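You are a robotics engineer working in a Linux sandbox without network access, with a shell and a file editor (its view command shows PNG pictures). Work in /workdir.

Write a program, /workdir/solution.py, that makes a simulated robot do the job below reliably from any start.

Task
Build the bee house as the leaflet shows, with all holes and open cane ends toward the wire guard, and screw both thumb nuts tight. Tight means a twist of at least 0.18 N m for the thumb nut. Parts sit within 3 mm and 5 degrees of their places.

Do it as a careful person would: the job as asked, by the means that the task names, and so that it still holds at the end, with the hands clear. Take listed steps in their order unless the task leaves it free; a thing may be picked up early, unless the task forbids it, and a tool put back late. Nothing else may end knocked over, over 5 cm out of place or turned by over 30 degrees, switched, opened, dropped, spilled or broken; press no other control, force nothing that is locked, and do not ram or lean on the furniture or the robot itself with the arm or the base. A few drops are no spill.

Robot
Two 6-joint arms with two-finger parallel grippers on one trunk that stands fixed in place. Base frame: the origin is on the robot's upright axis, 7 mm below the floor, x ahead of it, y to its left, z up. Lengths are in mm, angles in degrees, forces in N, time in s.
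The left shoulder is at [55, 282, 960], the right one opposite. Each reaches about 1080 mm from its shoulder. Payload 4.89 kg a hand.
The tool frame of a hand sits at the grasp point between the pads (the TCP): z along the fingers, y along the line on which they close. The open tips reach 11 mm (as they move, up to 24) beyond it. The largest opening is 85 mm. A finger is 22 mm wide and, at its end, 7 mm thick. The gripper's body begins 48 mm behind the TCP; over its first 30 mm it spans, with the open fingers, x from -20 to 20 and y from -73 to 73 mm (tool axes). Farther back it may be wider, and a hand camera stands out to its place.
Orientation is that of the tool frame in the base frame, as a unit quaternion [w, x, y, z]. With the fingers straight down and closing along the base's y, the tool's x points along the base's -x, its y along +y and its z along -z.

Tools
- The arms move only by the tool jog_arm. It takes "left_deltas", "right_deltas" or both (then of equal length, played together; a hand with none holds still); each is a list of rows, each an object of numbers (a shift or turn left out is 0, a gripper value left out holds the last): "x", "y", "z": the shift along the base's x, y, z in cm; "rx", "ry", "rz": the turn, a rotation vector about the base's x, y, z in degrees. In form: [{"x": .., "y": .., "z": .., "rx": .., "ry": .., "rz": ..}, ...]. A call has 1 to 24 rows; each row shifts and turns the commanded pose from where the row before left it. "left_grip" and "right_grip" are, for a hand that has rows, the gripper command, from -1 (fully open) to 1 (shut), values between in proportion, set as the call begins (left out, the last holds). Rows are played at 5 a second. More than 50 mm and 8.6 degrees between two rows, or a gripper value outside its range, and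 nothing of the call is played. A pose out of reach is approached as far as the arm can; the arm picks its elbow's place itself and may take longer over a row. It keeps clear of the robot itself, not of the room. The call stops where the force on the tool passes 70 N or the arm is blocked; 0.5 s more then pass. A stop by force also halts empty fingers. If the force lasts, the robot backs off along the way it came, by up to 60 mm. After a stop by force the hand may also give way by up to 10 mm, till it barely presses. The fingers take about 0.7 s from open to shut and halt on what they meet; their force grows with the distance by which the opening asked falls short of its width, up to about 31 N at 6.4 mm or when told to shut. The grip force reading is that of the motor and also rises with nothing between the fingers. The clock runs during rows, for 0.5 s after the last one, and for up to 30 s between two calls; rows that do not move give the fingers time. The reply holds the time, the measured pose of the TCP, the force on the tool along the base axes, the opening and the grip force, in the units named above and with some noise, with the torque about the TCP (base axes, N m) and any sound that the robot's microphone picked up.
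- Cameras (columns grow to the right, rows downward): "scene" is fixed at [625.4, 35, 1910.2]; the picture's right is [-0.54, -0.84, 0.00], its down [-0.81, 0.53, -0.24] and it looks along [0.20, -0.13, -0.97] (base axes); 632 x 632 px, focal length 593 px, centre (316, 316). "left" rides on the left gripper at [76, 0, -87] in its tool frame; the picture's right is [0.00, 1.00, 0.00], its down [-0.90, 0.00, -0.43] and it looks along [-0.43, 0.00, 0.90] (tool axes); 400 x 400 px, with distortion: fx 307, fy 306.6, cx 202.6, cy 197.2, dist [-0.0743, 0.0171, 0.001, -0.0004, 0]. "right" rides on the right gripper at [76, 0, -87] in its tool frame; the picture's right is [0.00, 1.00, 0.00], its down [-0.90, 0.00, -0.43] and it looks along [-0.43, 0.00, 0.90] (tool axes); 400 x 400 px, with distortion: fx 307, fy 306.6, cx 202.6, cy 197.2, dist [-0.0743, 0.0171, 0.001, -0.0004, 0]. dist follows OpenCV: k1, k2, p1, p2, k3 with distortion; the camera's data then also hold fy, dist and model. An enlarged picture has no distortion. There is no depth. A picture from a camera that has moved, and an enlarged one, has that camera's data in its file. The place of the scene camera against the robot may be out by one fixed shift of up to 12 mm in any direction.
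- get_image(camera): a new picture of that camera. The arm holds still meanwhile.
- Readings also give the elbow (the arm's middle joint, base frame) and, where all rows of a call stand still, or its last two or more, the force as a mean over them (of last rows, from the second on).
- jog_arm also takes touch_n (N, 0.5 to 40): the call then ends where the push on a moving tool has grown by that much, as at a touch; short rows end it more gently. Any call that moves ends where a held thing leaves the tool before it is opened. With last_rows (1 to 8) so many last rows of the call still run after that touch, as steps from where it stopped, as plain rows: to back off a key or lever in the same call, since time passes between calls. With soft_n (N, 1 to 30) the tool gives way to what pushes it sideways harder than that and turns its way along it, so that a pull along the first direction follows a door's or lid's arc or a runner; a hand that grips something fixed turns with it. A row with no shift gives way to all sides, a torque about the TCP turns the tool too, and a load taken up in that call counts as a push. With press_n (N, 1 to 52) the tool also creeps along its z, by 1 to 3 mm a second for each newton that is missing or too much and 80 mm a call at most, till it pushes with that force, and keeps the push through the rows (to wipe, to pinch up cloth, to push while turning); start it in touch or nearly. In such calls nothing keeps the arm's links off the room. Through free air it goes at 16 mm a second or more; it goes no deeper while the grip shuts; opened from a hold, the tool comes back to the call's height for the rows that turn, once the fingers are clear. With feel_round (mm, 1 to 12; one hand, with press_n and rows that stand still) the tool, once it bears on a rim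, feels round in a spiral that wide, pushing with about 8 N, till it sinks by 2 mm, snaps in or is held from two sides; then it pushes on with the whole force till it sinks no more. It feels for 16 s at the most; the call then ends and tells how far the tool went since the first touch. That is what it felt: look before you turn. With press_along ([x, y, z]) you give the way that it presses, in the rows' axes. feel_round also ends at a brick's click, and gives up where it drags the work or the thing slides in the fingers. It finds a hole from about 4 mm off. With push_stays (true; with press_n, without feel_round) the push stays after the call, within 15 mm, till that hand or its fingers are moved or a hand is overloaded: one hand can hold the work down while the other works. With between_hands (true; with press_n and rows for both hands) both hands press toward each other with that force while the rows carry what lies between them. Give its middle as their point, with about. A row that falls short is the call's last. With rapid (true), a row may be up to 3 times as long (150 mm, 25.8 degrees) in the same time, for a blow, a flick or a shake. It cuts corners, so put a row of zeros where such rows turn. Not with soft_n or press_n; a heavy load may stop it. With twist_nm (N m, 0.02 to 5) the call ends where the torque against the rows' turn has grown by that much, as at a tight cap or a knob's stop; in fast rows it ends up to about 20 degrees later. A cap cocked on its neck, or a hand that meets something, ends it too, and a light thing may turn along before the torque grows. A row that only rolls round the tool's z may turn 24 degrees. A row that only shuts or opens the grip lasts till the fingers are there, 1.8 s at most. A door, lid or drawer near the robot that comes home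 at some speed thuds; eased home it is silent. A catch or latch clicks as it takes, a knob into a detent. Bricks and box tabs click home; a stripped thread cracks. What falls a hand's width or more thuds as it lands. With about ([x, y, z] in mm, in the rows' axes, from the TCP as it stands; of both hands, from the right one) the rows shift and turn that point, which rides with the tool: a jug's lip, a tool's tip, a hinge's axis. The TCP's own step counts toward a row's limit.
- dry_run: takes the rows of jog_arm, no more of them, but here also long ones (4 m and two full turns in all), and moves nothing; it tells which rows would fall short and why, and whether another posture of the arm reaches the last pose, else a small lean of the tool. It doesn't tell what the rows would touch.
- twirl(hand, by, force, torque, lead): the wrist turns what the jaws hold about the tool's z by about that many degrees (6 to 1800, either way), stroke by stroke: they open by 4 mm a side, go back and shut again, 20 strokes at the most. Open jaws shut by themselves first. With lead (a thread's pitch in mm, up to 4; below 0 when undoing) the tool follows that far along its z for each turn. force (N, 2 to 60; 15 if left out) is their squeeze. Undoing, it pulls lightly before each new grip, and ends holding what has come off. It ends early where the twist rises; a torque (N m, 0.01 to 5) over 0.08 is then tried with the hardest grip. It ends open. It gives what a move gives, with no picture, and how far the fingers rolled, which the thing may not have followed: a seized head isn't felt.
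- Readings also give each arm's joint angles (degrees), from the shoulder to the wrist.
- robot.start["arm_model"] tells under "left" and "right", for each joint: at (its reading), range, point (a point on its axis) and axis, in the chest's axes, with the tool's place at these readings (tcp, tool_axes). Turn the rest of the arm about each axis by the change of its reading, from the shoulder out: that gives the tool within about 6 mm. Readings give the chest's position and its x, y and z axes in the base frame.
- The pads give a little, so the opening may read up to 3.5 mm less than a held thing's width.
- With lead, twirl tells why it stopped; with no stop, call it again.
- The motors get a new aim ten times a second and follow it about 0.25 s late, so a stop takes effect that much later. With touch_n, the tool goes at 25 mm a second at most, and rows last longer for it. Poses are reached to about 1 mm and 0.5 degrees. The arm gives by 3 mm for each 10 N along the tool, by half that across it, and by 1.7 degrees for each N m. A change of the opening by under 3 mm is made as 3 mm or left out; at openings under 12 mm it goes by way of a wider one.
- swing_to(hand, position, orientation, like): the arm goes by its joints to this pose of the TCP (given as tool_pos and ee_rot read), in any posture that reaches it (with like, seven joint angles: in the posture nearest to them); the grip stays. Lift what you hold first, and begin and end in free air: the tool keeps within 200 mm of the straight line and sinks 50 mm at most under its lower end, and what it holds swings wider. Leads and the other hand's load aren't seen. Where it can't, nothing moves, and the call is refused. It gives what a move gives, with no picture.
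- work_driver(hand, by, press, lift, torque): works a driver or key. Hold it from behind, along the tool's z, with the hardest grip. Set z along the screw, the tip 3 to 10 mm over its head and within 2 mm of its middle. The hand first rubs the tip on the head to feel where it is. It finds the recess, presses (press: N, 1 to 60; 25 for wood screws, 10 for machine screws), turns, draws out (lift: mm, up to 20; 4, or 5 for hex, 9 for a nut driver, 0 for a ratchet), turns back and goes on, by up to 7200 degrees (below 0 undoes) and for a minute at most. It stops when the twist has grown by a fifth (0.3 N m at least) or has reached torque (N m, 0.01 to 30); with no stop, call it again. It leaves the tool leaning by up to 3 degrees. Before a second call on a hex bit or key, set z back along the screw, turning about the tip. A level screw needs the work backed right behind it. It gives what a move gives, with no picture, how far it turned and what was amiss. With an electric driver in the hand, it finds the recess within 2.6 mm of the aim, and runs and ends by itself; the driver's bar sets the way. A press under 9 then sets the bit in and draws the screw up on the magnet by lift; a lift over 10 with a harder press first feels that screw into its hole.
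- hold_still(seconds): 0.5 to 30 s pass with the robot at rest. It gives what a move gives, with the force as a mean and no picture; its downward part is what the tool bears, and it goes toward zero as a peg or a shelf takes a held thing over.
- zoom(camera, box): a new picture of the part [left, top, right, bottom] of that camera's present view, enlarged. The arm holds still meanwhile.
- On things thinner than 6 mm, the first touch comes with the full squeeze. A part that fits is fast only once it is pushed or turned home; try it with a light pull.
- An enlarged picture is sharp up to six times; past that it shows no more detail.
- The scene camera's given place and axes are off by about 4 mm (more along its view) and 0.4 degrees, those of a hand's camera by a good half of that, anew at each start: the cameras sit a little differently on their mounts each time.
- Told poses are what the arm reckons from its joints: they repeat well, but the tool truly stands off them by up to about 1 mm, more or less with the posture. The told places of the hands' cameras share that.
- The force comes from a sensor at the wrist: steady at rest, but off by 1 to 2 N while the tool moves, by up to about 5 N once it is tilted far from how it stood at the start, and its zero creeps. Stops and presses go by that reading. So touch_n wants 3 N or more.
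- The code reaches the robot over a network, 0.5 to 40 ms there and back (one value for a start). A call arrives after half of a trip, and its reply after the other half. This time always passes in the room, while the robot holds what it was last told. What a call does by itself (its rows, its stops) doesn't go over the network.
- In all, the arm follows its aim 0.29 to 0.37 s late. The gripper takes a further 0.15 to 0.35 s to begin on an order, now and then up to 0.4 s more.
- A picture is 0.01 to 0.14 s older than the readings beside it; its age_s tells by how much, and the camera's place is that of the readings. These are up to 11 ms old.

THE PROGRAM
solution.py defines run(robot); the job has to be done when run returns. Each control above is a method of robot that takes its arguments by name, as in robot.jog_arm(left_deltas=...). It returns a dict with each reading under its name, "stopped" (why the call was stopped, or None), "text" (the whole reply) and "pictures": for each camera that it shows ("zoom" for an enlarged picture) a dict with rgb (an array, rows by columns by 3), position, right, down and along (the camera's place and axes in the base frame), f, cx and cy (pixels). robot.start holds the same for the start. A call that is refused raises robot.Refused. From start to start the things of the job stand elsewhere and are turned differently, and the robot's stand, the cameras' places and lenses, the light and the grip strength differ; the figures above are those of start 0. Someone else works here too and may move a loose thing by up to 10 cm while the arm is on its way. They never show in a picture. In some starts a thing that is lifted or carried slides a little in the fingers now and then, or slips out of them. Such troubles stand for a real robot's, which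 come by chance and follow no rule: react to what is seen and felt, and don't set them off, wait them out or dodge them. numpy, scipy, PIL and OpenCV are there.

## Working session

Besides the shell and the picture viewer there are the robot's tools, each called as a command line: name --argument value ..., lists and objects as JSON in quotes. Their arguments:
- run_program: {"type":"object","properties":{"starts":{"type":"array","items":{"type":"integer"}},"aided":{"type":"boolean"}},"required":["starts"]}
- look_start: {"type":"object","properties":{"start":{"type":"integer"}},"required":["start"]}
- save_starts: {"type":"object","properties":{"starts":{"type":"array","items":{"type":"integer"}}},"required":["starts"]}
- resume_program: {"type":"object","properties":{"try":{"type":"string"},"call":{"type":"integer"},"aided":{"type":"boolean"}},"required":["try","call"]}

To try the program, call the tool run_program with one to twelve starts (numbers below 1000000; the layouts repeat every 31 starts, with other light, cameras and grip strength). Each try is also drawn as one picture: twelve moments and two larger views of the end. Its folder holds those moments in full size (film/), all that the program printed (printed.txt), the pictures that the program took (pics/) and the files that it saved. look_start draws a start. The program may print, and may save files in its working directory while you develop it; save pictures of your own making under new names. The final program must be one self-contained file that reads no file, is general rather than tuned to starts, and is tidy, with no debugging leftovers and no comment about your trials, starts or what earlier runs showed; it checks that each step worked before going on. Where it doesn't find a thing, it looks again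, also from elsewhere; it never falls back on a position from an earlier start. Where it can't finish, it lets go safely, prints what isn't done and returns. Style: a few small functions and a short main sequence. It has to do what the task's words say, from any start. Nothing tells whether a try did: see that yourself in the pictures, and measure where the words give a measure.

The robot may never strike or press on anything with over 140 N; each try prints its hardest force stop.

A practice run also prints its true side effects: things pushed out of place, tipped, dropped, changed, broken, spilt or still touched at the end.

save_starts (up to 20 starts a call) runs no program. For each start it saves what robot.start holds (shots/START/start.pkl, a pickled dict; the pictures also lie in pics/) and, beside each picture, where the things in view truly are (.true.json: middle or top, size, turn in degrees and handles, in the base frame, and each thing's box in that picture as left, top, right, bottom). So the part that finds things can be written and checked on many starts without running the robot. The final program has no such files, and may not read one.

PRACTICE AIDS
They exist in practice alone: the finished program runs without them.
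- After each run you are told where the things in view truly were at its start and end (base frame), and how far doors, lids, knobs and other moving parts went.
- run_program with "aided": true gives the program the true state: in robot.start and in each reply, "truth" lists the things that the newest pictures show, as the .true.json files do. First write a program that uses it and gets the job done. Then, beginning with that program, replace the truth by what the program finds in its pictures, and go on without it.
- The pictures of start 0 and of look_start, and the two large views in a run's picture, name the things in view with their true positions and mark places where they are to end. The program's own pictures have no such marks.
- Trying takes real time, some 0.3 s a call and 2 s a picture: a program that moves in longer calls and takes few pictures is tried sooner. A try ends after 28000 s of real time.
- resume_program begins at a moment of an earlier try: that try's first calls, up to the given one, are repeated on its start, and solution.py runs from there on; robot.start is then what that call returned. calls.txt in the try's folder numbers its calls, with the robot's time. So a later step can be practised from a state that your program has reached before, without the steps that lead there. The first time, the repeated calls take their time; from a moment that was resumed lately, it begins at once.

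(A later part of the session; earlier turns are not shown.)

```bash
cd /workdir && cat src/30_vision.py
```

```text
# -------------------------------------------------------------------------------------- vision

ON_TABLE = np.array([8, 8, 0.01, 0.001, 0.001, 6])  # how far a fit is likely to shift and turn a thing
AT_ANY_HEIGHT = np.array([8, 8, 10, 0.001, 0.001, 6])
ANYHOW = np.array([8, 8, 8, 5, 5, 6])
COARSE, FINE, CLOSE = (5, 3, 2, 1.2), (3, 2.5, 1.5, 0.8, 0.6), (1.2, 0.8, 0.6, 0.5)  # how far fits look for edges
FOUND, SURE = 0.4, 0.6  # the least merit of a true match, and one that no false match reaches


def told_pose(picture):
    T = shift(*picture["position"])
    T[:3, :3] = Rotation.from_matrix(np.c_[picture["right"], picture["down"], picture["along"]]).as_matrix()
    return T


class Camera:
    """A camera, fixed or on an arm.  T is how it truly sits against its told place."""

    def __init__(self, robot, name, arm=None):
        self.robot, self.name, self.arm, self.T = robot, name, arm, np.eye(4)
        self.lens, self.cast = robot.start["pictures"][name], None
        self.fixing = inv(self.carrier()) @ told_pose(self.lens)

    def carrier(self):
        return self.arm.T if self.arm else np.eye(4)

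    def balanced(self, image):
        """The image as a multiple of the grey that the table showed in the first one."""
        if self.cast is None:
            colours = image[::4, ::4].reshape(-1, 3)
            greys = colours[(colours.min(1) > 0.72 * colours.max(1)) & (colours.max(1) < 235)]
            self.cast = np.median(greys[greys[:, 2] >= np.percentile(greys[:, 2], 65)], axis=0)
        return image / self.cast

    def picture(self, points=None, margin=0.0):
        """An enlarged picture of the points with a margin, or of the whole view."""
        size = len(self.lens["rgb"])
        low, high = np.zeros(2), np.full(2, size)
        if points is not None:
            q = placed(inv(self.carrier() @ self.fixing @ self.T), points)
            depth = np.maximum(q[:, 2:], 10)
            rays = np.clip([(q[:, :2] + s * margin) / depth for s in SIDES], -1, 1).reshape(-1, 2)
            rays *= 1 + self.lens.get("dist", [0])[0] * (rays ** 2).sum(1, keepdims=True)
            pixels = np.clip(rays * self.lens["f"] + [self.lens["cx"], self.lens["cy"]], 0, size)
            low, high = pixels.min(0), pixels.max(0)
        half = max(size / 12, *(high - low) / 2)
        middle = np.clip((low + high) / 2, half, size - half)
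        return self.robot.zoom(camera=self.name, box=np.r_[middle - half, middle + half].tolist())["pictures"]["zoom"]


class View:
    """One picture, with its camera and the things that may hide each other in it."""

    def __init__(self, picture, camera, things):
        self.camera, self.things, self.f, self.told = camera, things, picture["f"], told_pose(picture)
        self.centre = np.array([picture["cx"], picture["cy"]]) - 0.5
        self.image = cv2.GaussianBlur(picture["rgb"].astype("f4"), (0, 0), 0.8)
        self.size = np.array(self.image.shape[1::-1])
        hue, saturation, value = cv2.split(cv2.cvtColor(camera.balanced(self.image), cv2.COLOR_RGB2HSV))
        self.masks = np.array([((hue - h0) % 360 <= h1 - h0) & (saturation >= s0) & (saturation <= s1)
                               & (value >= v0) & (value <= v1) for h0, h1, s0, s1, v0, v1 in COLOURS.values()])
        self.masks[list(COLOURS).index("brass")] |= self.masks[list(COLOURS).index("paper")]  # brass may glare
        self.known = np.zeros(self.image.shape[:2], "u1")
        self.gaps = self.edge_distances()

    def ignore(self, things):
        """Let the edges of these things no longer count as a sign of anything else."""
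        for thing in things:
            for edge in placed_edges(thing.T, Sight(self, thing).edges):
                ends, scale = self.pixels(edge[:3] + np.outer(SIDES, edge[3:]))
                cv2.polylines(self.known, [ends.round().astype("i4")], False, 1, max(2, round(2.5 / scale[0])))
        self.gaps = self.edge_distances()

    def edge_distances(self):
        """For each of 12 directions, how far each pixel is from an edge that runs that way."""
        dx, dy = cv2.Sobel(self.image, -1, 1, 0), cv2.Sobel(self.image, -1, 0, 1)
        across = np.degrees(np.arctan2(2 * (dx * dy).sum(2), (dx * dx - dy * dy).sum(2))) / 2
        edge = cv2.Canny(self.image.astype("u1"), 22, 45, L2gradient=True) > 255 * self.known
        away = [~(edge & (abs((across - way) % 180 - 90) < 20)) for way in range(0, 180, 15)]
        return np.array([cv2.distanceTransform(a.astype("u1"), cv2.DIST_L2, 3) for a in away])

    @property
    def T(self):
        return self.told @ self.camera.T

    def pixels(self, points):
        """The pixels of points, and the size of a pixel at each."""
        q = placed(inv(self.T), points)
        scale = np.maximum(q[..., 2], 1) / self.f
        return q[..., :2] / scale[..., None] + self.centre, scale

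    def ways(self, edges):
        return unit(self.pixels(edges[:, :3] + 0.1 * edges[:, 3:])[0] - self.pixels(edges[:, :3])[0])

    def inside(self, pixels, border=4):
        return ((pixels >= border) & (pixels < self.size - 1 - border)).all(-1)

    def read(self, maps, layers, points, outside):
        pixels = self.pixels(points)[0]
        u, v = np.moveaxis(np.clip(pixels + 0.5, 0, self.size - 1).astype(int), -1, 0)
        return np.where(self.inside(pixels, 0), maps[layers, v, u], outside)

    def shows(self, points, thing, own_margin=None):
        shown = self.inside(self.pixels(points)[0])
        for other in self.things:
            if other is not thing:
                shown[shown] = ~hidden_by(other, points[shown], self.T[:3, 3], -1 if other.kind == "robot" else 0.3)
        if own_margin is not None:
            shown[shown] = ~hidden_by(thing, points[shown], self.T[:3, 3], own_margin)
        return shown


def hidden_by(thing, points, eye, margin):
    rays = unit(points - eye)
    hidden = norm(np.cross(rays, thing.middle - eye), axis=1) < thing.shape.radius + 3
    if hidden.any():
        back = inv(thing.T)
        hidden[hidden] = thing.shape.hides(placed(back, points[hidden]), placed(back, eye), margin)
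    return hidden


def placed_edges(T, edges):
    return np.c_[placed(T, edges[:, :3]), edges[:, 3:] @ T[:3, :3].T]


class Sight:
    """The edges of one thing in one view, and where the picture has them."""

    def __init__(self, view, thing):
        self.view, self.thing = view, thing
        edges = thing.shape.outline(placed(inv(thing.T), view.T[:3, 3]))
        self.edges = edges[view.shows(placed(thing.T, edges[:, :3]), thing)]
        self.trust = np.where(self.edges[:, 2] < thing.shape.low[2] + 0.1, 0.3, 1.0)

    def match(self, reach):
        """Look across each edge for the nearest strong change of colour, about reach mm far."""
        edges = placed_edges(self.thing.T, self.edges)
        pixels, scale = self.view.pixels(edges[:, :3])
        way = self.view.ways(edges)
        self.normal, self.width = way[:, ::-1] * [1, -1], max(1.5, reach / np.median(scale))
        steps = np.arange(-2 * self.width - 1, 2 * self.width + 1.1, 0.5)
        line = pixels[:, None] + self.normal[:, None] * steps[:, None]
        colour = np.mean([cv2.remap(self.view.image, (line + k * way[:, None]).astype("f4"), None, cv2.INTER_CUBIC,
                                    borderMode=cv2.BORDER_REPLICATE) for k in (-1.2, 0, 1.2)], axis=0)
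        slope = norm(colour[:, 2:] - colour[:, :-2], axis=2)
        before, here, after = slope[:, :-2], slope[:, 1:-1], slope[:, 2:]
        merit = ((here > before) & (here >= after) & (here > 5)) * here * np.exp(-0.5 * (steps[2:-2] / self.width) ** 2)
        best = np.arange(len(edges)), merit.argmax(1)
        fine = 0.25 * (before - after)[best] / np.minimum((before - 2 * here + after)[best], -1e-6)
        self.found = merit[best] > 0
        self.target = pixels + self.normal * (self.found * (steps[2:-2][best[1]] + fine))[:, None]

    def misses(self):
        """How many pixels each edge point is off, and how that grows as the point shifts."""
        points = placed(self.thing.T, self.edges[:, :3])
        pixels, scale = self.view.pixels(points)
        depth = -((pixels - self.view.centre) * self.normal).sum(1) / self.view.f
        growth = np.c_[self.normal, depth] / scale[:, None] @ self.view.T[:3, :3].T
        return ((pixels - self.target) * self.normal).sum(1), points, growth, scale

    def hits(self):
        """For each edge point, whether the picture has an edge there."""
        self.match(0.8)
        miss, points, _, scale = self.misses()
        known = self.view.read(self.view.known[None], 0, points, 0)
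        return self.found & (abs(miss) < np.maximum(1.0, 0.6 / scale)) & (known == 0)


def sights_of(pairs):
    return [sight for sight in (Sight(*pair) for pair in pairs) if len(sight.edges) > 5]


def merit_of(views, things):
    """From 0 to 1: how well the things' edges and colours match the views."""
    hits, tints = [hit for sight in sights_of(product(views, things)) for hit in sight.hits()], []
    for view, thing in product(views, things):
        points = placed(thing.T, thing.spots)
        shown = view.shows(points, thing, -0.5)
        tints += list(view.read(view.masks, thing.colours[shown], points[shown], 0))
    return sum(hits) / (len(hits) + 8) * (sum(tints) + 0.5) / (len(tints) + 1)


def fit(pairs, freedoms, reaches=FINE):
    """Move things and camera mounts till the edges of the (view, thing) pairs match the pictures.

    A freedom is (bodies that move as one, the frame they move in, the likely size of the move)."""
    sights = sights_of(pairs)
    stiffness = np.concatenate([spread for _, _, spread in freedoms]) ** -2.0
    total = np.zeros(len(stiffness))
    for reach, softness in product(reaches, (0.9, 0.5, 0.35)):
        H, b = np.diag(stiffness), stiffness * total
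        for sight in sights:
            if softness == 0.9:
                sight.match(reach)
            miss, points, growth, scale = sight.misses()
            J = np.hstack([((sight.thing in bodies) - (sight.view.camera in bodies))
                           * levers(sight.view.T if frame is None else frame, points, growth)
                           for bodies, frame, _ in freedoms])
            weight = sight.found * sight.trust / (1 + (miss / (softness * sight.width)) ** 2) ** 2 / (1 + (0.4 / scale) ** 2)
            H, b = H + J.T @ (J * weight[:, None]), b + J.T @ (weight * miss)
        change = -np.linalg.solve(H, b)
        total += change
        for (bodies, frame, _), step in zip(freedoms, change.reshape(-1, 6)):
            move = shift(*step[:3]) @ turn(*step[3:])
            for body in bodies:
                body.T = body.T @ move if frame is None else frame @ move @ inv(frame) @ body.T


def levers(frame, points, growth):
    return np.c_[growth @ frame[:3, :3], np.radians(np.cross(points - frame[:3, 3], growth) @ frame[:3, :3])]


def features(things, T, eye):
    """Some edge points and coloured spots that the eye would see with the first thing at T."""
    move = T @ inv(things[0].T)
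    eye = placed(inv(move), eye)
    edges = np.vstack([placed_edges(t.T, t.shape.contours(placed(inv(t.T), eye))) for t in things])
    edges = edges[::1 + len(edges) // 260]
    points = np.vstack([edges[:, :3]] + [placed(t.T, t.spots) for t in things])
    shown = ~np.any([hidden_by(t, points, eye, -0.5) for t in things], axis=0)
    lines, dots = shown[:len(edges)], shown[len(edges):]
    colours = np.concatenate([t.colours for t in things])
    return placed_edges(move, edges[lines]), placed(move, points[len(edges):][dots]), colours[dots]


def edge_score(view, edges, shifts, slack):
    """For each shift, how well the edges lie within slack of like edges in the picture."""
    there = placed_edges(shift(*shifts.mean(0)), edges)
    ways = np.round(bearing(view.ways(there).T) / 15).astype(int) % 12
    gaps = view.read(view.gaps, ways, edges[:, :3] + shifts[:, None], 999) * view.pixels(there[:, :3])[1]
    return np.maximum(0, 1 - gaps / slack).sum(1) / (len(edges) + 1)


def guesses(views, things, poses, shifts, slack):
    """Score the things at each pose and shift by colours and edges; the best shift of each pose."""
    found = []
    for T in poses:
        seen = [(view, *features(things, T, view.T[:3, 3] - shifts.mean(0))) for view in views]
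        tints = np.hstack([view.read(view.masks, colours, dots + shifts[:, None], 0.5) for view, _, dots, colours in seen])
        tint = tints.sum(1) / max(1, tints.shape[1])
        likely = np.flatnonzero(tint > max(0.5, tint.max() - 0.25))
        if len(likely):
            score = tint[likely] ** 2 * sum(edge_score(view, edges, shifts[likely], slack) for view, edges, _, _ in seen)
            found.append((score.max(), shift(*shifts[likely[score.argmax()]]) @ T))
    return found


def keep_best(things, found):
    """Leave the things at the best of some (merit, pose) and return that merit."""
    merit, T = max(found, key=lambda guess: guess[0], default=(0.0, things[0].T))
    put(things, T)
    return merit


def refined(views, things, T, spread, reaches=FINE):
    """Fit the things, beginning at the pose T.  Returns (merit, pose)."""
    put(things, T)
    fit(product(views, things), [(things, shift(*things[0].middle) @ turn(z=bearing(T[:3, 0])), spread)], reaches)
    return merit_of(views, things), things[0].T


def best_guess(views, things, found, spread=ON_TABLE, reaches=COARSE):
    """Fit the best few guesses, leave the things at the best of those and return its merit."""
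    chosen, corners = [], things[0].shape.corners
    for _, T in sorted(found, key=lambda guess: -guess[0]):
        if len(chosen) < 4 and all(abs(placed(T - other, corners)).max() > 10 for other in chosen):
            chosen.append(T)
    return keep_best(things, [refined(views, things, T, spread, reaches) for T in chosen])


def grid(xs, ys, zs=(0.0,)):
    return np.stack(np.meshgrid(xs, ys, zs), -1).reshape(-1, 3).astype(float)


def likely_places(view, thing, rest, table, stacked):
    """Where the thing's colour shows over the bare table or, if stacked, on top of other things."""
    step = 3 if thing.kind in ("nut", "cane") else 5
    places = grid(np.arange(400, 1300, step), np.arange(-830, 830, step), table + np.arange(0, 170 if stacked else 1, 2 * step))
    tops = places + UP * np.median(placed(rest, thing.spots)[:, 2])
    main = np.flatnonzero(np.bincount(thing.colours) > len(thing.colours) / 4)
    mask = cv2.dilate(view.masks[main].any(0).astype("u1"), np.ones((5, 5)))
    likely = view.read(mask[None], 0, tops, 0) > 0
    places, tops = places[likely], tops[likely]
    gaps = np.full(len(places), 99.0)
    for other in view.things:
        near = norm(places - other.middle, axis=1) < other.shape.radius + 50
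        if other.name not in ("robot", "leaflet"):
            gaps[near] = np.minimum(gaps[near], other.shape.distance(placed(inv(other.T), places[near])))
    likely = (places[:, 2] == table) | (gaps < 0.3 * thing.shape.radius) if stacked else gaps > 5
    likely[likely] = view.shows(tops[likely], thing)
    return places[likely]


def search_table(view, things, rest, table, stacked=False):
    """Search all of the table that the view shows, away from the things that are known already."""
    first = things[0]
    span = 1 if first.kind == "nut" and abs(rest[2, 2]) > 0.5 else 180 if first.kind in ("roof", "floor", "tray", "holder") else 360
    poses = [turn(z=yaw - 90) @ rest for yaw in range(0, span, 4)]
    put(things, NOWHERE)
    places = likely_places(view, first, rest, table, stacked)
    cells = np.unique(places // [200, 200, 9999], axis=0, return_inverse=True)[1].ravel()
    groups = [places[cells == cell] for cell in set(cells) if (cells == cell).sum() > 6]
    found = [guess for group in groups for guess in guesses([view], things, poses, group, 8)]
    return best_guess([view], things, found, ANYHOW if stacked else ON_TABLE)


def search_near(views, things, spread=ON_TABLE):
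    """Search level, within 35 mm of where the things are thought to be."""
    poses = [moved(things[0].T, np.r_[0, 0, 0, 0, 0, yaw]) for yaw in np.arange(-6, 7, 2)]
    offsets = np.linspace(-35, 35, 29)
    return best_guess(views, things, guesses(views, things, poses, grid(offsets, offsets), 6), spread)


def search_freely(views, things):
    """Search at any height and tilt, by ever smaller random steps."""
    thing, random = things[0], np.random.default_rng(0)
    middle, angles = shift(*thing.shape.middle), {"cane": [22, 0, 14], "nut": [25, 25, 0]}.get(thing.kind, [18, 18, 18])
    for size in (1, 1, 0.7, 0.5, 0.35, 0.25, 0.15):
        turns = np.vstack([0 * UP, random.uniform(-size, size, (30, 3)) * angles])
        poses = [thing.T @ middle @ turn(*t) @ inv(middle) for t in turns]
        found = guesses(views, things, poses, random.uniform(-size, size, (1500, 3)) * 25, 1 + 8 * size)
        keep_best(things, found)
    return best_guess(views, things, found, ANYHOW)
```

```bash
cd /workdir && cat src/40_arm.py src/50_bench.py
```

```text
# ---------------------------------------------------------------------------------------- arms

DOWN = turn(y=180)
ROW_UNITS = np.array([10, 10, 10, 1, 1, 1])
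UPPER_ARM, FOREARM, WRIST_OFFSET, WRIST_LINK, HAND_LENGTH = 425.0, 392.0, 134.0, 100.0, 242.0
LINKS = [Shape(cylinders=[((0, 0, -65), (0, 0, length), radius)])
         for length, radius in ((UPPER_ARM + 60, 75), (FOREARM + 60, 68), (WRIST_OFFSET + 55, 66), (WRIST_LINK + 55, 66), (110, 48))]


def tip_of(width):
    """How far the finger tips reach beyond the TCP at an opening."""
    return np.sqrt(57.49 ** 2 - (width / 2 - 5.7) ** 2) - 33


@lru_cache(None)
def hand_shape(width):
    h, t = width / 2, tip_of(width)
    finger = [(11, [(h, t), (h + 6.6, t), (h + 6.6, t - 37.5), (h, t - 37.5)]),
              (7.5, [(h + 5, t - 6.3), (h + 11.1, t - 6.3), (h + 13.1, t - 11.3), (h + 13.1, t - 38), (h + 5, t - 38)]),
              (14, [(h + 1, t - 38), (h + 14, t - 38), (h + 32, t - 45), (h + 38, t - 60), (h / 2, t - 60)]),
              (18, [(h / 2, t - 60), (h + 38, t - 60), (64 + h / 5, -66), (64 + h / 5, -92), (5, -92)])]
    solids = [prism([(s * y, z) for y, z in outline], 0, -x, x) for x, outline in finger for s in SIDES]
    solids += [prism([(-20, -48), (20, -48), (42, -80), (42, -100), (-42, -100), (-42, -80)], 0, -20, 20),
               prism([(63, -92), (84, -82), (100, -106), (78, -117)], 1, -15, 15),
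               prism([(30, -118), (72, -98), (76, -106), (30, -128)], 1, -6, 6), box(-56, -30, -17, 17, -122, -83)]
    return Shape(solids, [((0, 0, -135), (0, 0, -97), 38.5)])


@lru_cache(None)
def pad_shape(width):
    """The pads as the hand's own camera sees them."""
    h, t = width / 2, tip_of(width)
    outline = [(-11, t - 37.5), (11, t - 37.5), (11, t - 4), (7, t), (-7, t), (-11, t - 4)]
    return Shape([prism(outline, 1, s * h, s * (h + 1.6)) for s in SIDES],
                 marks=[box(11, 11, s * (h + 1.6), s * (h + 6.7), t - 37.5, t - 4)[[1, 2, 6, 5]] for s in SIDES])


def body(shape, T):
    """A passing stand-in for a piece of the robot or for what it carries."""
    thing = Thing("robot", "robot", shape, [])
    thing.T = T
    return thing


def pointing(start, end, y=(0.31, 0.57, 0.76)):
    z = unit(end - start)
    x = unit(np.cross(y, z))
    return np.vstack([np.c_[x, np.cross(z, x), z, start], [0, 0, 0, 1]])


def line(A, B, pace=45.0, long_way=False):
    """Eased poses from A to B.  What is level at both ends stays level."""
    q = Rotation.from_matrix((B @ inv(A))[:3, :3]).as_quat()
    yaw = wrapped(2 * bearing(q[[3, 2]]))
    tilt, way = turn_of(turn(z=-yaw) @ B @ inv(A)), B[:3, 3] - A[:3, 3]
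    yaw -= long_way * np.copysign(360, yaw)
    count = int(max(norm(way) / pace, np.hypot(yaw, norm(tilt)) / min(8.2, pace / 3)))
    parts = np.cumsum([0.3, 0.7, *[1] * count, 0.6, 0.3, 0.1]) / (count + 2)
    return [moved(moved(A, np.r_[part * way, part * tilt]), np.r_[0, 0, 0, 0, 0, part * yaw]) for part in parts]


def is_level(T):
    """Whether the fingers close one above the other at a tool pose."""
    return abs(T[2, 1]) > 0.8


def short_of(T, distance):
    """A pose on the way to a hold: over it, or behind it if it is level."""
    return T @ shift(z=-distance) if is_level(T) else shift(z=distance) @ T


class Arm:
    """One arm: its readings, the pose it was last sent to (aim) and the thing it holds."""

    def __init__(self, robot, name):
        self.robot, self.name, self.held, self.grasp = robot, name, None, None
        self.shoulder = np.add(robot.start["chest position"], robot.start["arm_model"][name]["point"][0])
        self.side = np.sign(self.shoulder[1])
        self.home = shift(*self.shoulder + [310, 30 * self.side, -90]) @ DOWN
        self.read(robot.start)
        self.aim = self.T
        self.camera = Camera(robot, name, self)

    def read(self, reply):
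        self.T = shift(*reply[f"{self.name}_tool_pos"])
        self.T[:3, :3] = Rotation.from_quat(np.roll(reply[f"{self.name}_ee_rot"], -1)).as_matrix()
        self.force, self.torque = (np.array(reply[f"{self.name}_ft_{what}"]) for what in ("force", "torque"))
        self.width = float(np.clip(reply[f"{self.name}_grip_width"], 0, 86))
        if self.held:
            self.held.T = self.T @ inv(self.grasp)

    @property
    def at_home(self):
        return norm(self.T[:3, 3] - self.home[:3, 3]) < 10

    def wrist_of(self, T):
        """For tool poses: the wrist's three joints from the forearm on, and the elbow's axis."""
        last = T[..., :3, 3] - HAND_LENGTH * T[..., :3, 2]
        x, y, _ = np.moveaxis(last - self.shoulder, -1, 0)
        heading = np.arctan2(y, x) + self.side * np.arcsin(WRIST_OFFSET / np.maximum(np.hypot(x, y), WRIST_OFFSET))
        axis = np.stack([-np.sin(heading), np.cos(heading), 0 * heading], -1)
        middle = last - WRIST_LINK * unit(np.cross(T[..., :3, 2], axis))
        return middle + self.side * WRIST_OFFSET * axis, middle, last, axis

    def spin_of(self, T):
        _, middle, last, _ = self.wrist_of(T)
        return bearing([((middle - last) * T[..., :3, k]).sum(-1) for k in (0, 1)])

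    def elbow_of(self, wrist, axis):
        way, span = unit(wrist - self.shoulder), norm(wrist - self.shoulder, axis=-1, keepdims=True)
        foot = np.minimum(UPPER_ARM, (UPPER_ARM ** 2 - FOREARM ** 2 + span ** 2) / (2 * span))
        return self.shoulder + foot * way + np.sqrt(UPPER_ARM ** 2 - foot ** 2) * np.cross(way, axis)

    def spare_reach(self, T):
        """How much farther the arm could stretch at tool poses; below 0 where it can't take them."""
        def pitch(link):
            return bearing([np.cross(link, axis)[..., 2], link[..., 2]])

        first, middle, last, axis = self.wrist_of(T)
        span, bend = first - self.shoulder, pitch(last - middle) - pitch(first - self.elbow_of(first, axis))
        easy = (abs(self.spin_of(T)) < 171) & (abs((axis * T[..., :3, 2]).sum(-1)) < 0.9)
        easy &= (bend < 177) & (np.cross(span, axis)[..., 2] > 150)
        return np.where(easy, UPPER_ARM + FOREARM - 7 - norm(span, axis=-1), -999.0)

    def drawn_in(self, T):
        """The pose, shifted level toward the shoulder as far as the arm's length demands."""
        span = self.wrist_of(T)[0] - self.shoulder
        excess = norm(span[:2]) - np.sqrt(max(0, (UPPER_ARM + FOREARM - 7.5) ** 2 - span[2] ** 2))
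        return shift(*-max(0, excess) * unit(span[:2])) @ T

    def bodies(self, T=None, width=None):
        """The hand and the links at a tool pose."""
        T, width = self.T if T is None else T, self.width if width is None else width
        first, middle, last, axis = self.wrist_of(T)
        elbow = self.elbow_of(first, axis)
        ends = [(self.shoulder + middle - first, elbow + middle - first), (elbow, first), (first, middle), (middle, last),
                (last, T[:3, 3])]
        return [body(hand_shape(round(width)), T)] + [body(link, pointing(*end)) for link, end in zip(LINKS, ends)]

    def row(self, T):
        """The row that moves the aim on to a pose."""
        row = (step_between(self.aim, T) / ROW_UNITS).round(2)
        self.aim = moved(self.aim, row * ROW_UNITS)
        return dict(zip(("x", "y", "z", "rx", "ry", "rz"), row.tolist()))

    def jog(self, poses, width=None, **options):
        """Go through the poses, five a second.  Returns why the arm stopped short, or None."""
        if width is not None:
            options[f"{self.name}_grip"] = float(np.clip(1 - 2 * width / 85, -1, 1))
        for start in range(0, len(poses), 24):
            options[f"{self.name}_deltas"] = [self.row(T) for T in poses[start:start + 24]]
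            reply = self.robot.jog_arm(**options)
            self.read(reply)
            if reply["stopped"]:
                self.aim = self.T
                if "left the tool" in reply["stopped"]:
                    self.held = None
                    raise Trouble(f"something slipped out of the {self.name} hand")
                return reply["stopped"]
        return None

    def move(self, poses, width=None):
        """Go through the poses in free air."""
        stop = self.jog(poses + poses[-1:], width)
        if stop or norm(self.T[:3, 3] - self.aim[:3, 3]) > 6:
            self.aim = self.T
            raise Trouble(f"the {self.name} arm stopped short ({stop})")

    def grip(self, width):
        self.jog([self.aim], width)

    def rise(self, height):
        """Go straight up, slowly at first."""
        first, top = (self.drawn_in(shift(z=z) @ self.aim) for z in (min(height, 25), height))
        self.move(line(self.aim, first, 8)[:-2] + line(first, top, 16)[1:])

    def let_go(self, opening, height):
        self.held = None
        self.grip(max(opening, self.width + 4))
        if is_level(self.aim):
            self.move(line(self.aim, short_of(self.aim, height), 10))
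        self.rise(height)

    def rub(self, poses):
        """Go through the poses pressing lightly down, as far as that works, and lift off."""
        with suppress(Trouble):  # a loss of touch is reported as a slip
            self.jog([self.aim] * 2 + poses, press_n=6, press_along=[0, 0, -1])
        with suppress(Trouble):
            self.jog(line(self.aim, shift(z=15) @ self.aim, 6))
        self.aim = self.T

    def settle(self, T):
        """Come to a pose as closely as the joints' play allows, by dropping onto it anew."""
        self.move(line(self.aim, T, 20))
        points = placed(inv(self.grasp), self.held.shape.corners * [0.8, 0.8, 0]) if self.held else np.zeros((1, 3))
        for k in range(6):
            if norm((placed(self.T, points) - placed(T, points))[:, :2], axis=1).max() < 0.6 + 0.05 * k:
                break
            self.move([shift(z=4) @ self.aim, moved(self.aim, 0.5 * step_between(self.T, T))])
        note('settled', k, step_between(self.T, T))

    def lower(self, depth, force=5.0, way=-UP):
        """Go down, or another way, by feel.  Returns how much of the depth was left at the touch."""
        goal = self.T[:3, 3] @ way + depth
        heights = np.r_[np.arange(depth, 9, -5.0)[1:], np.arange(min(8, depth - 1), 0, -2.0), 0]
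        self.jog([shift(*(depth - height) * way) @ self.aim for height in heights], touch_n=force)
        note('lowered', depth, 'left', round(goal - self.T[:3, 3] @ way, 1), self.force, self.torque)
        return goal - self.T[:3, 3] @ way


# ------------------------------------------------------------------------------------ the bench

def gap_between(a, b, far):
    """Roughly the distance between two things, up to far."""
    for one, other in ((a, b), (b, a)):
        T, low, high = inv(other.T) @ one.T, other.shape.low - far, other.shape.high + far
        corners = placed(T, one.shape.corners)
        if (corners.min(0) > high).any() or (corners.max(0) < low).any():
            break
        points = placed(T, one.shape.wire)
        far = other.shape.distance(points[((points > low) & (points < high)).all(1)]).min(initial=far)
        if far <= 0:
            break
    return far


def clearance(bodies, obstacles, far):
    middles, radii = np.reshape([o.middle for o in obstacles], (-1, 3)), np.array([o.shape.radius for o in obstacles])
    for one in bodies:
        for near in np.flatnonzero(norm(middles - one.middle, axis=1) < radii + one.shape.radius + far):
            far = gap_between(one, obstacles[near], far) if far > 0 else far
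    return far


class Bench:
    """The robot and all that is known of the things on its table."""

    def __init__(self, robot):
        self.robot, self.scene = robot, Camera(robot, "scene")
        self.arms = [Arm(robot, "left"), Arm(robot, "right")]
        self.floor, self.rack, self.stand, self.leaflet = make_floor(), make_rack(), make_stand(), make_leaflet()
        self.parts = make_parts()
        self.things = [self.leaflet, self.floor, self.rack, self.stand, *self.parts]
        self.table = 740.0  # a usual height, till it has been measured
        self.edge = shift(-999)  # on the table's front edge, with x pointing inward; out of reach till it has been seen
        self.area = None

    def mark_area(self):
        """The table surely reaches as far as the things on it stand."""
        feet = corners_of(self.things)[:, :2]
        self.area = Shape([prism(feet[ConvexHull(feet).vertices], 2, -9, 9)])

    def of_kind(self, *kinds):
        return [thing for kind in kinds for thing in self.things if thing.kind == kind]

    def lot(self, thing):
        """The thing and all that rests in it."""
        return [thing] + [part for part in self.parts if part.holder is thing]

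    @property
    def house(self):
        return self.lot(self.floor)

    def obstacles(self, *leaving_out):
        leaving_out += tuple(arm.held for arm in self.arms)
        return [thing for thing in self.things if thing not in leaving_out]

    def supports(self, thing):
        """Whether the thing would rest on something, neither floating nor sunk into the table."""
        height = corners_of([thing])[:, 2].min() - self.table
        return height > -3 and clearance([thing], self.obstacles(*self.lot(thing)), min(height, 3)) < 3

    def off_table(self, thing):
        """How far a thing is over the table or in front of it."""
        corners = corners_of([thing])
        return max(corners[:, 2].min() - self.table, ((self.edge[:3, 3] - corners) @ self.edge[:3, 0]).min())

    def room(self, arm, T, width, obstacles, load=None, far=20.0):
        """How far the arm at a pose, with a load (thing, grasp), keeps off obstacles and table."""
        bodies = arm.bodies(T, width)
        far = min(far, *map(self.off_table, bodies))
        return clearance(bodies + ([body(load[0].shape, T @ inv(load[1]))] if load else []), obstacles, far)

    def route(self, arm, A, B, width, obstacles, load=None):
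        """The lowest clear way up, across and down from one tool pose to another, or None."""
        def clear(poses, margin):
            return all(self.room(arm, T, width, obstacles, load, margin) >= margin for T in poses)

        margins = [self.room(arm, T, width, obstacles, load, 16) for T in (A, B)]
        margins = min(margins[0], 0.7 * margins[0]) - 0.5, max(0, 0.7 * margins[1] - 0.5)
        for lift, long_way in sorted(product(range(0, 330, 30), (False, True)), key=lambda way: way[0] + 400 * way[1]):
            above = [shift(z=max(A[2, 3], B[2, 3]) + lift - T[2, 3]) @ T for T in (A, B)]
            tops = [arm.drawn_in(T) for T in above]
            legs = [(A, above[0], False), (*tops, long_way), (above[1], B, False)]
            up, across, down = ([arm.drawn_in(T) for T in line(P, Q, 20, way)] for P, Q, way in legs)
            if ((arm.spare_reach(np.array(across)) > -5).all() and clear(tops + across, 16)
                    and clear(up, margins[0]) and clear(down, margins[1])):
                return [arm.drawn_in(T) for P, Q, way in legs if not np.allclose(P, Q) for T in line(P, Q, 42, way)] + [B]
        return None

    def in_the_way(self, arm):
        others = [other for other in self.arms if other is not arm]
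        return [thing for thing in self.things if thing is not arm.held] + [b for other in others for b in other.bodies()]

    def travel(self, arm, T, width=None):
        """Take the arm to a pose, and its fingers to an opening, around everything else."""
        load = arm.held and (arm.held, arm.grasp)
        way = self.route(arm, arm.aim, T, max(arm.width, width or 0), self.in_the_way(arm), load)
        if way is None:
            raise Trouble(f"there is no clear way for the {arm.name} arm")
        arm.move(way, width)

    def park(self, sparing=None):
        """Draw the idle arms back from the table."""
        for arm in self.arms:
            if arm is not sparing and not arm.held and not arm.at_home:
                self.travel(arm, arm.home)

    def look(self, camera, points=None, margin=15.0):
        robot = [b for arm in self.arms for b in arm.bodies()]
        return View(camera.picture(points, margin), camera, self.things + robot)

    def view_from_hand(self, things, arms, liking, margin):
        """Look at things from the free viewpoint whose line of sight is liked best."""
        corners, choices = corners_of(things), []
        middle = (corners.min(0) + corners.max(0)) / 2
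        distance = max(200, 1.7 * norm(corners - middle, axis=1).max() + 50)
        for arm, yaw, lean, farther in product(arms, range(0, 360, 15), (-25, 0, 20, 40), (0, 60, 130)):
            camera = turn(z=yaw) @ DOWN @ turn(y=-lean) @ arm.camera.fixing
            sight = camera[:3, :3] @ unit(np.array([0, -0.1, 1]))
            camera[:3, 3] = middle - (distance + farther) * sight
            T = camera @ inv(arm.camera.fixing)
            effort = norm(turn_of(T @ inv(arm.T))) / 400 + norm(middle - arm.shoulder) / 300 + farther / 200 + (lean > 20)
            if arm.spare_reach(T) > 0 and abs(arm.spin_of(T)) < 150:
                hidden = np.any([hidden_by(t, corners, camera[:3, 3], -3) for t in self.obstacles(*things)], axis=0)
                choices.append((effort + 3 * hidden.mean() - liking(sight), arm, T))
        for _, arm, T in sorted(choices, key=lambda choice: choice[0]):
            busy = [b for other in self.arms if other.held for b in [other.held, *other.bodies()]]
            if self.room(arm, T, 85, self.obstacles() + busy, far=40) >= 40:
                self.park(arm)
                self.travel(arm, T, 85)
                return self.look(arm.camera, corners, margin)
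        raise Trouble(f"no hand can get a view of the {things[0].name}")
```

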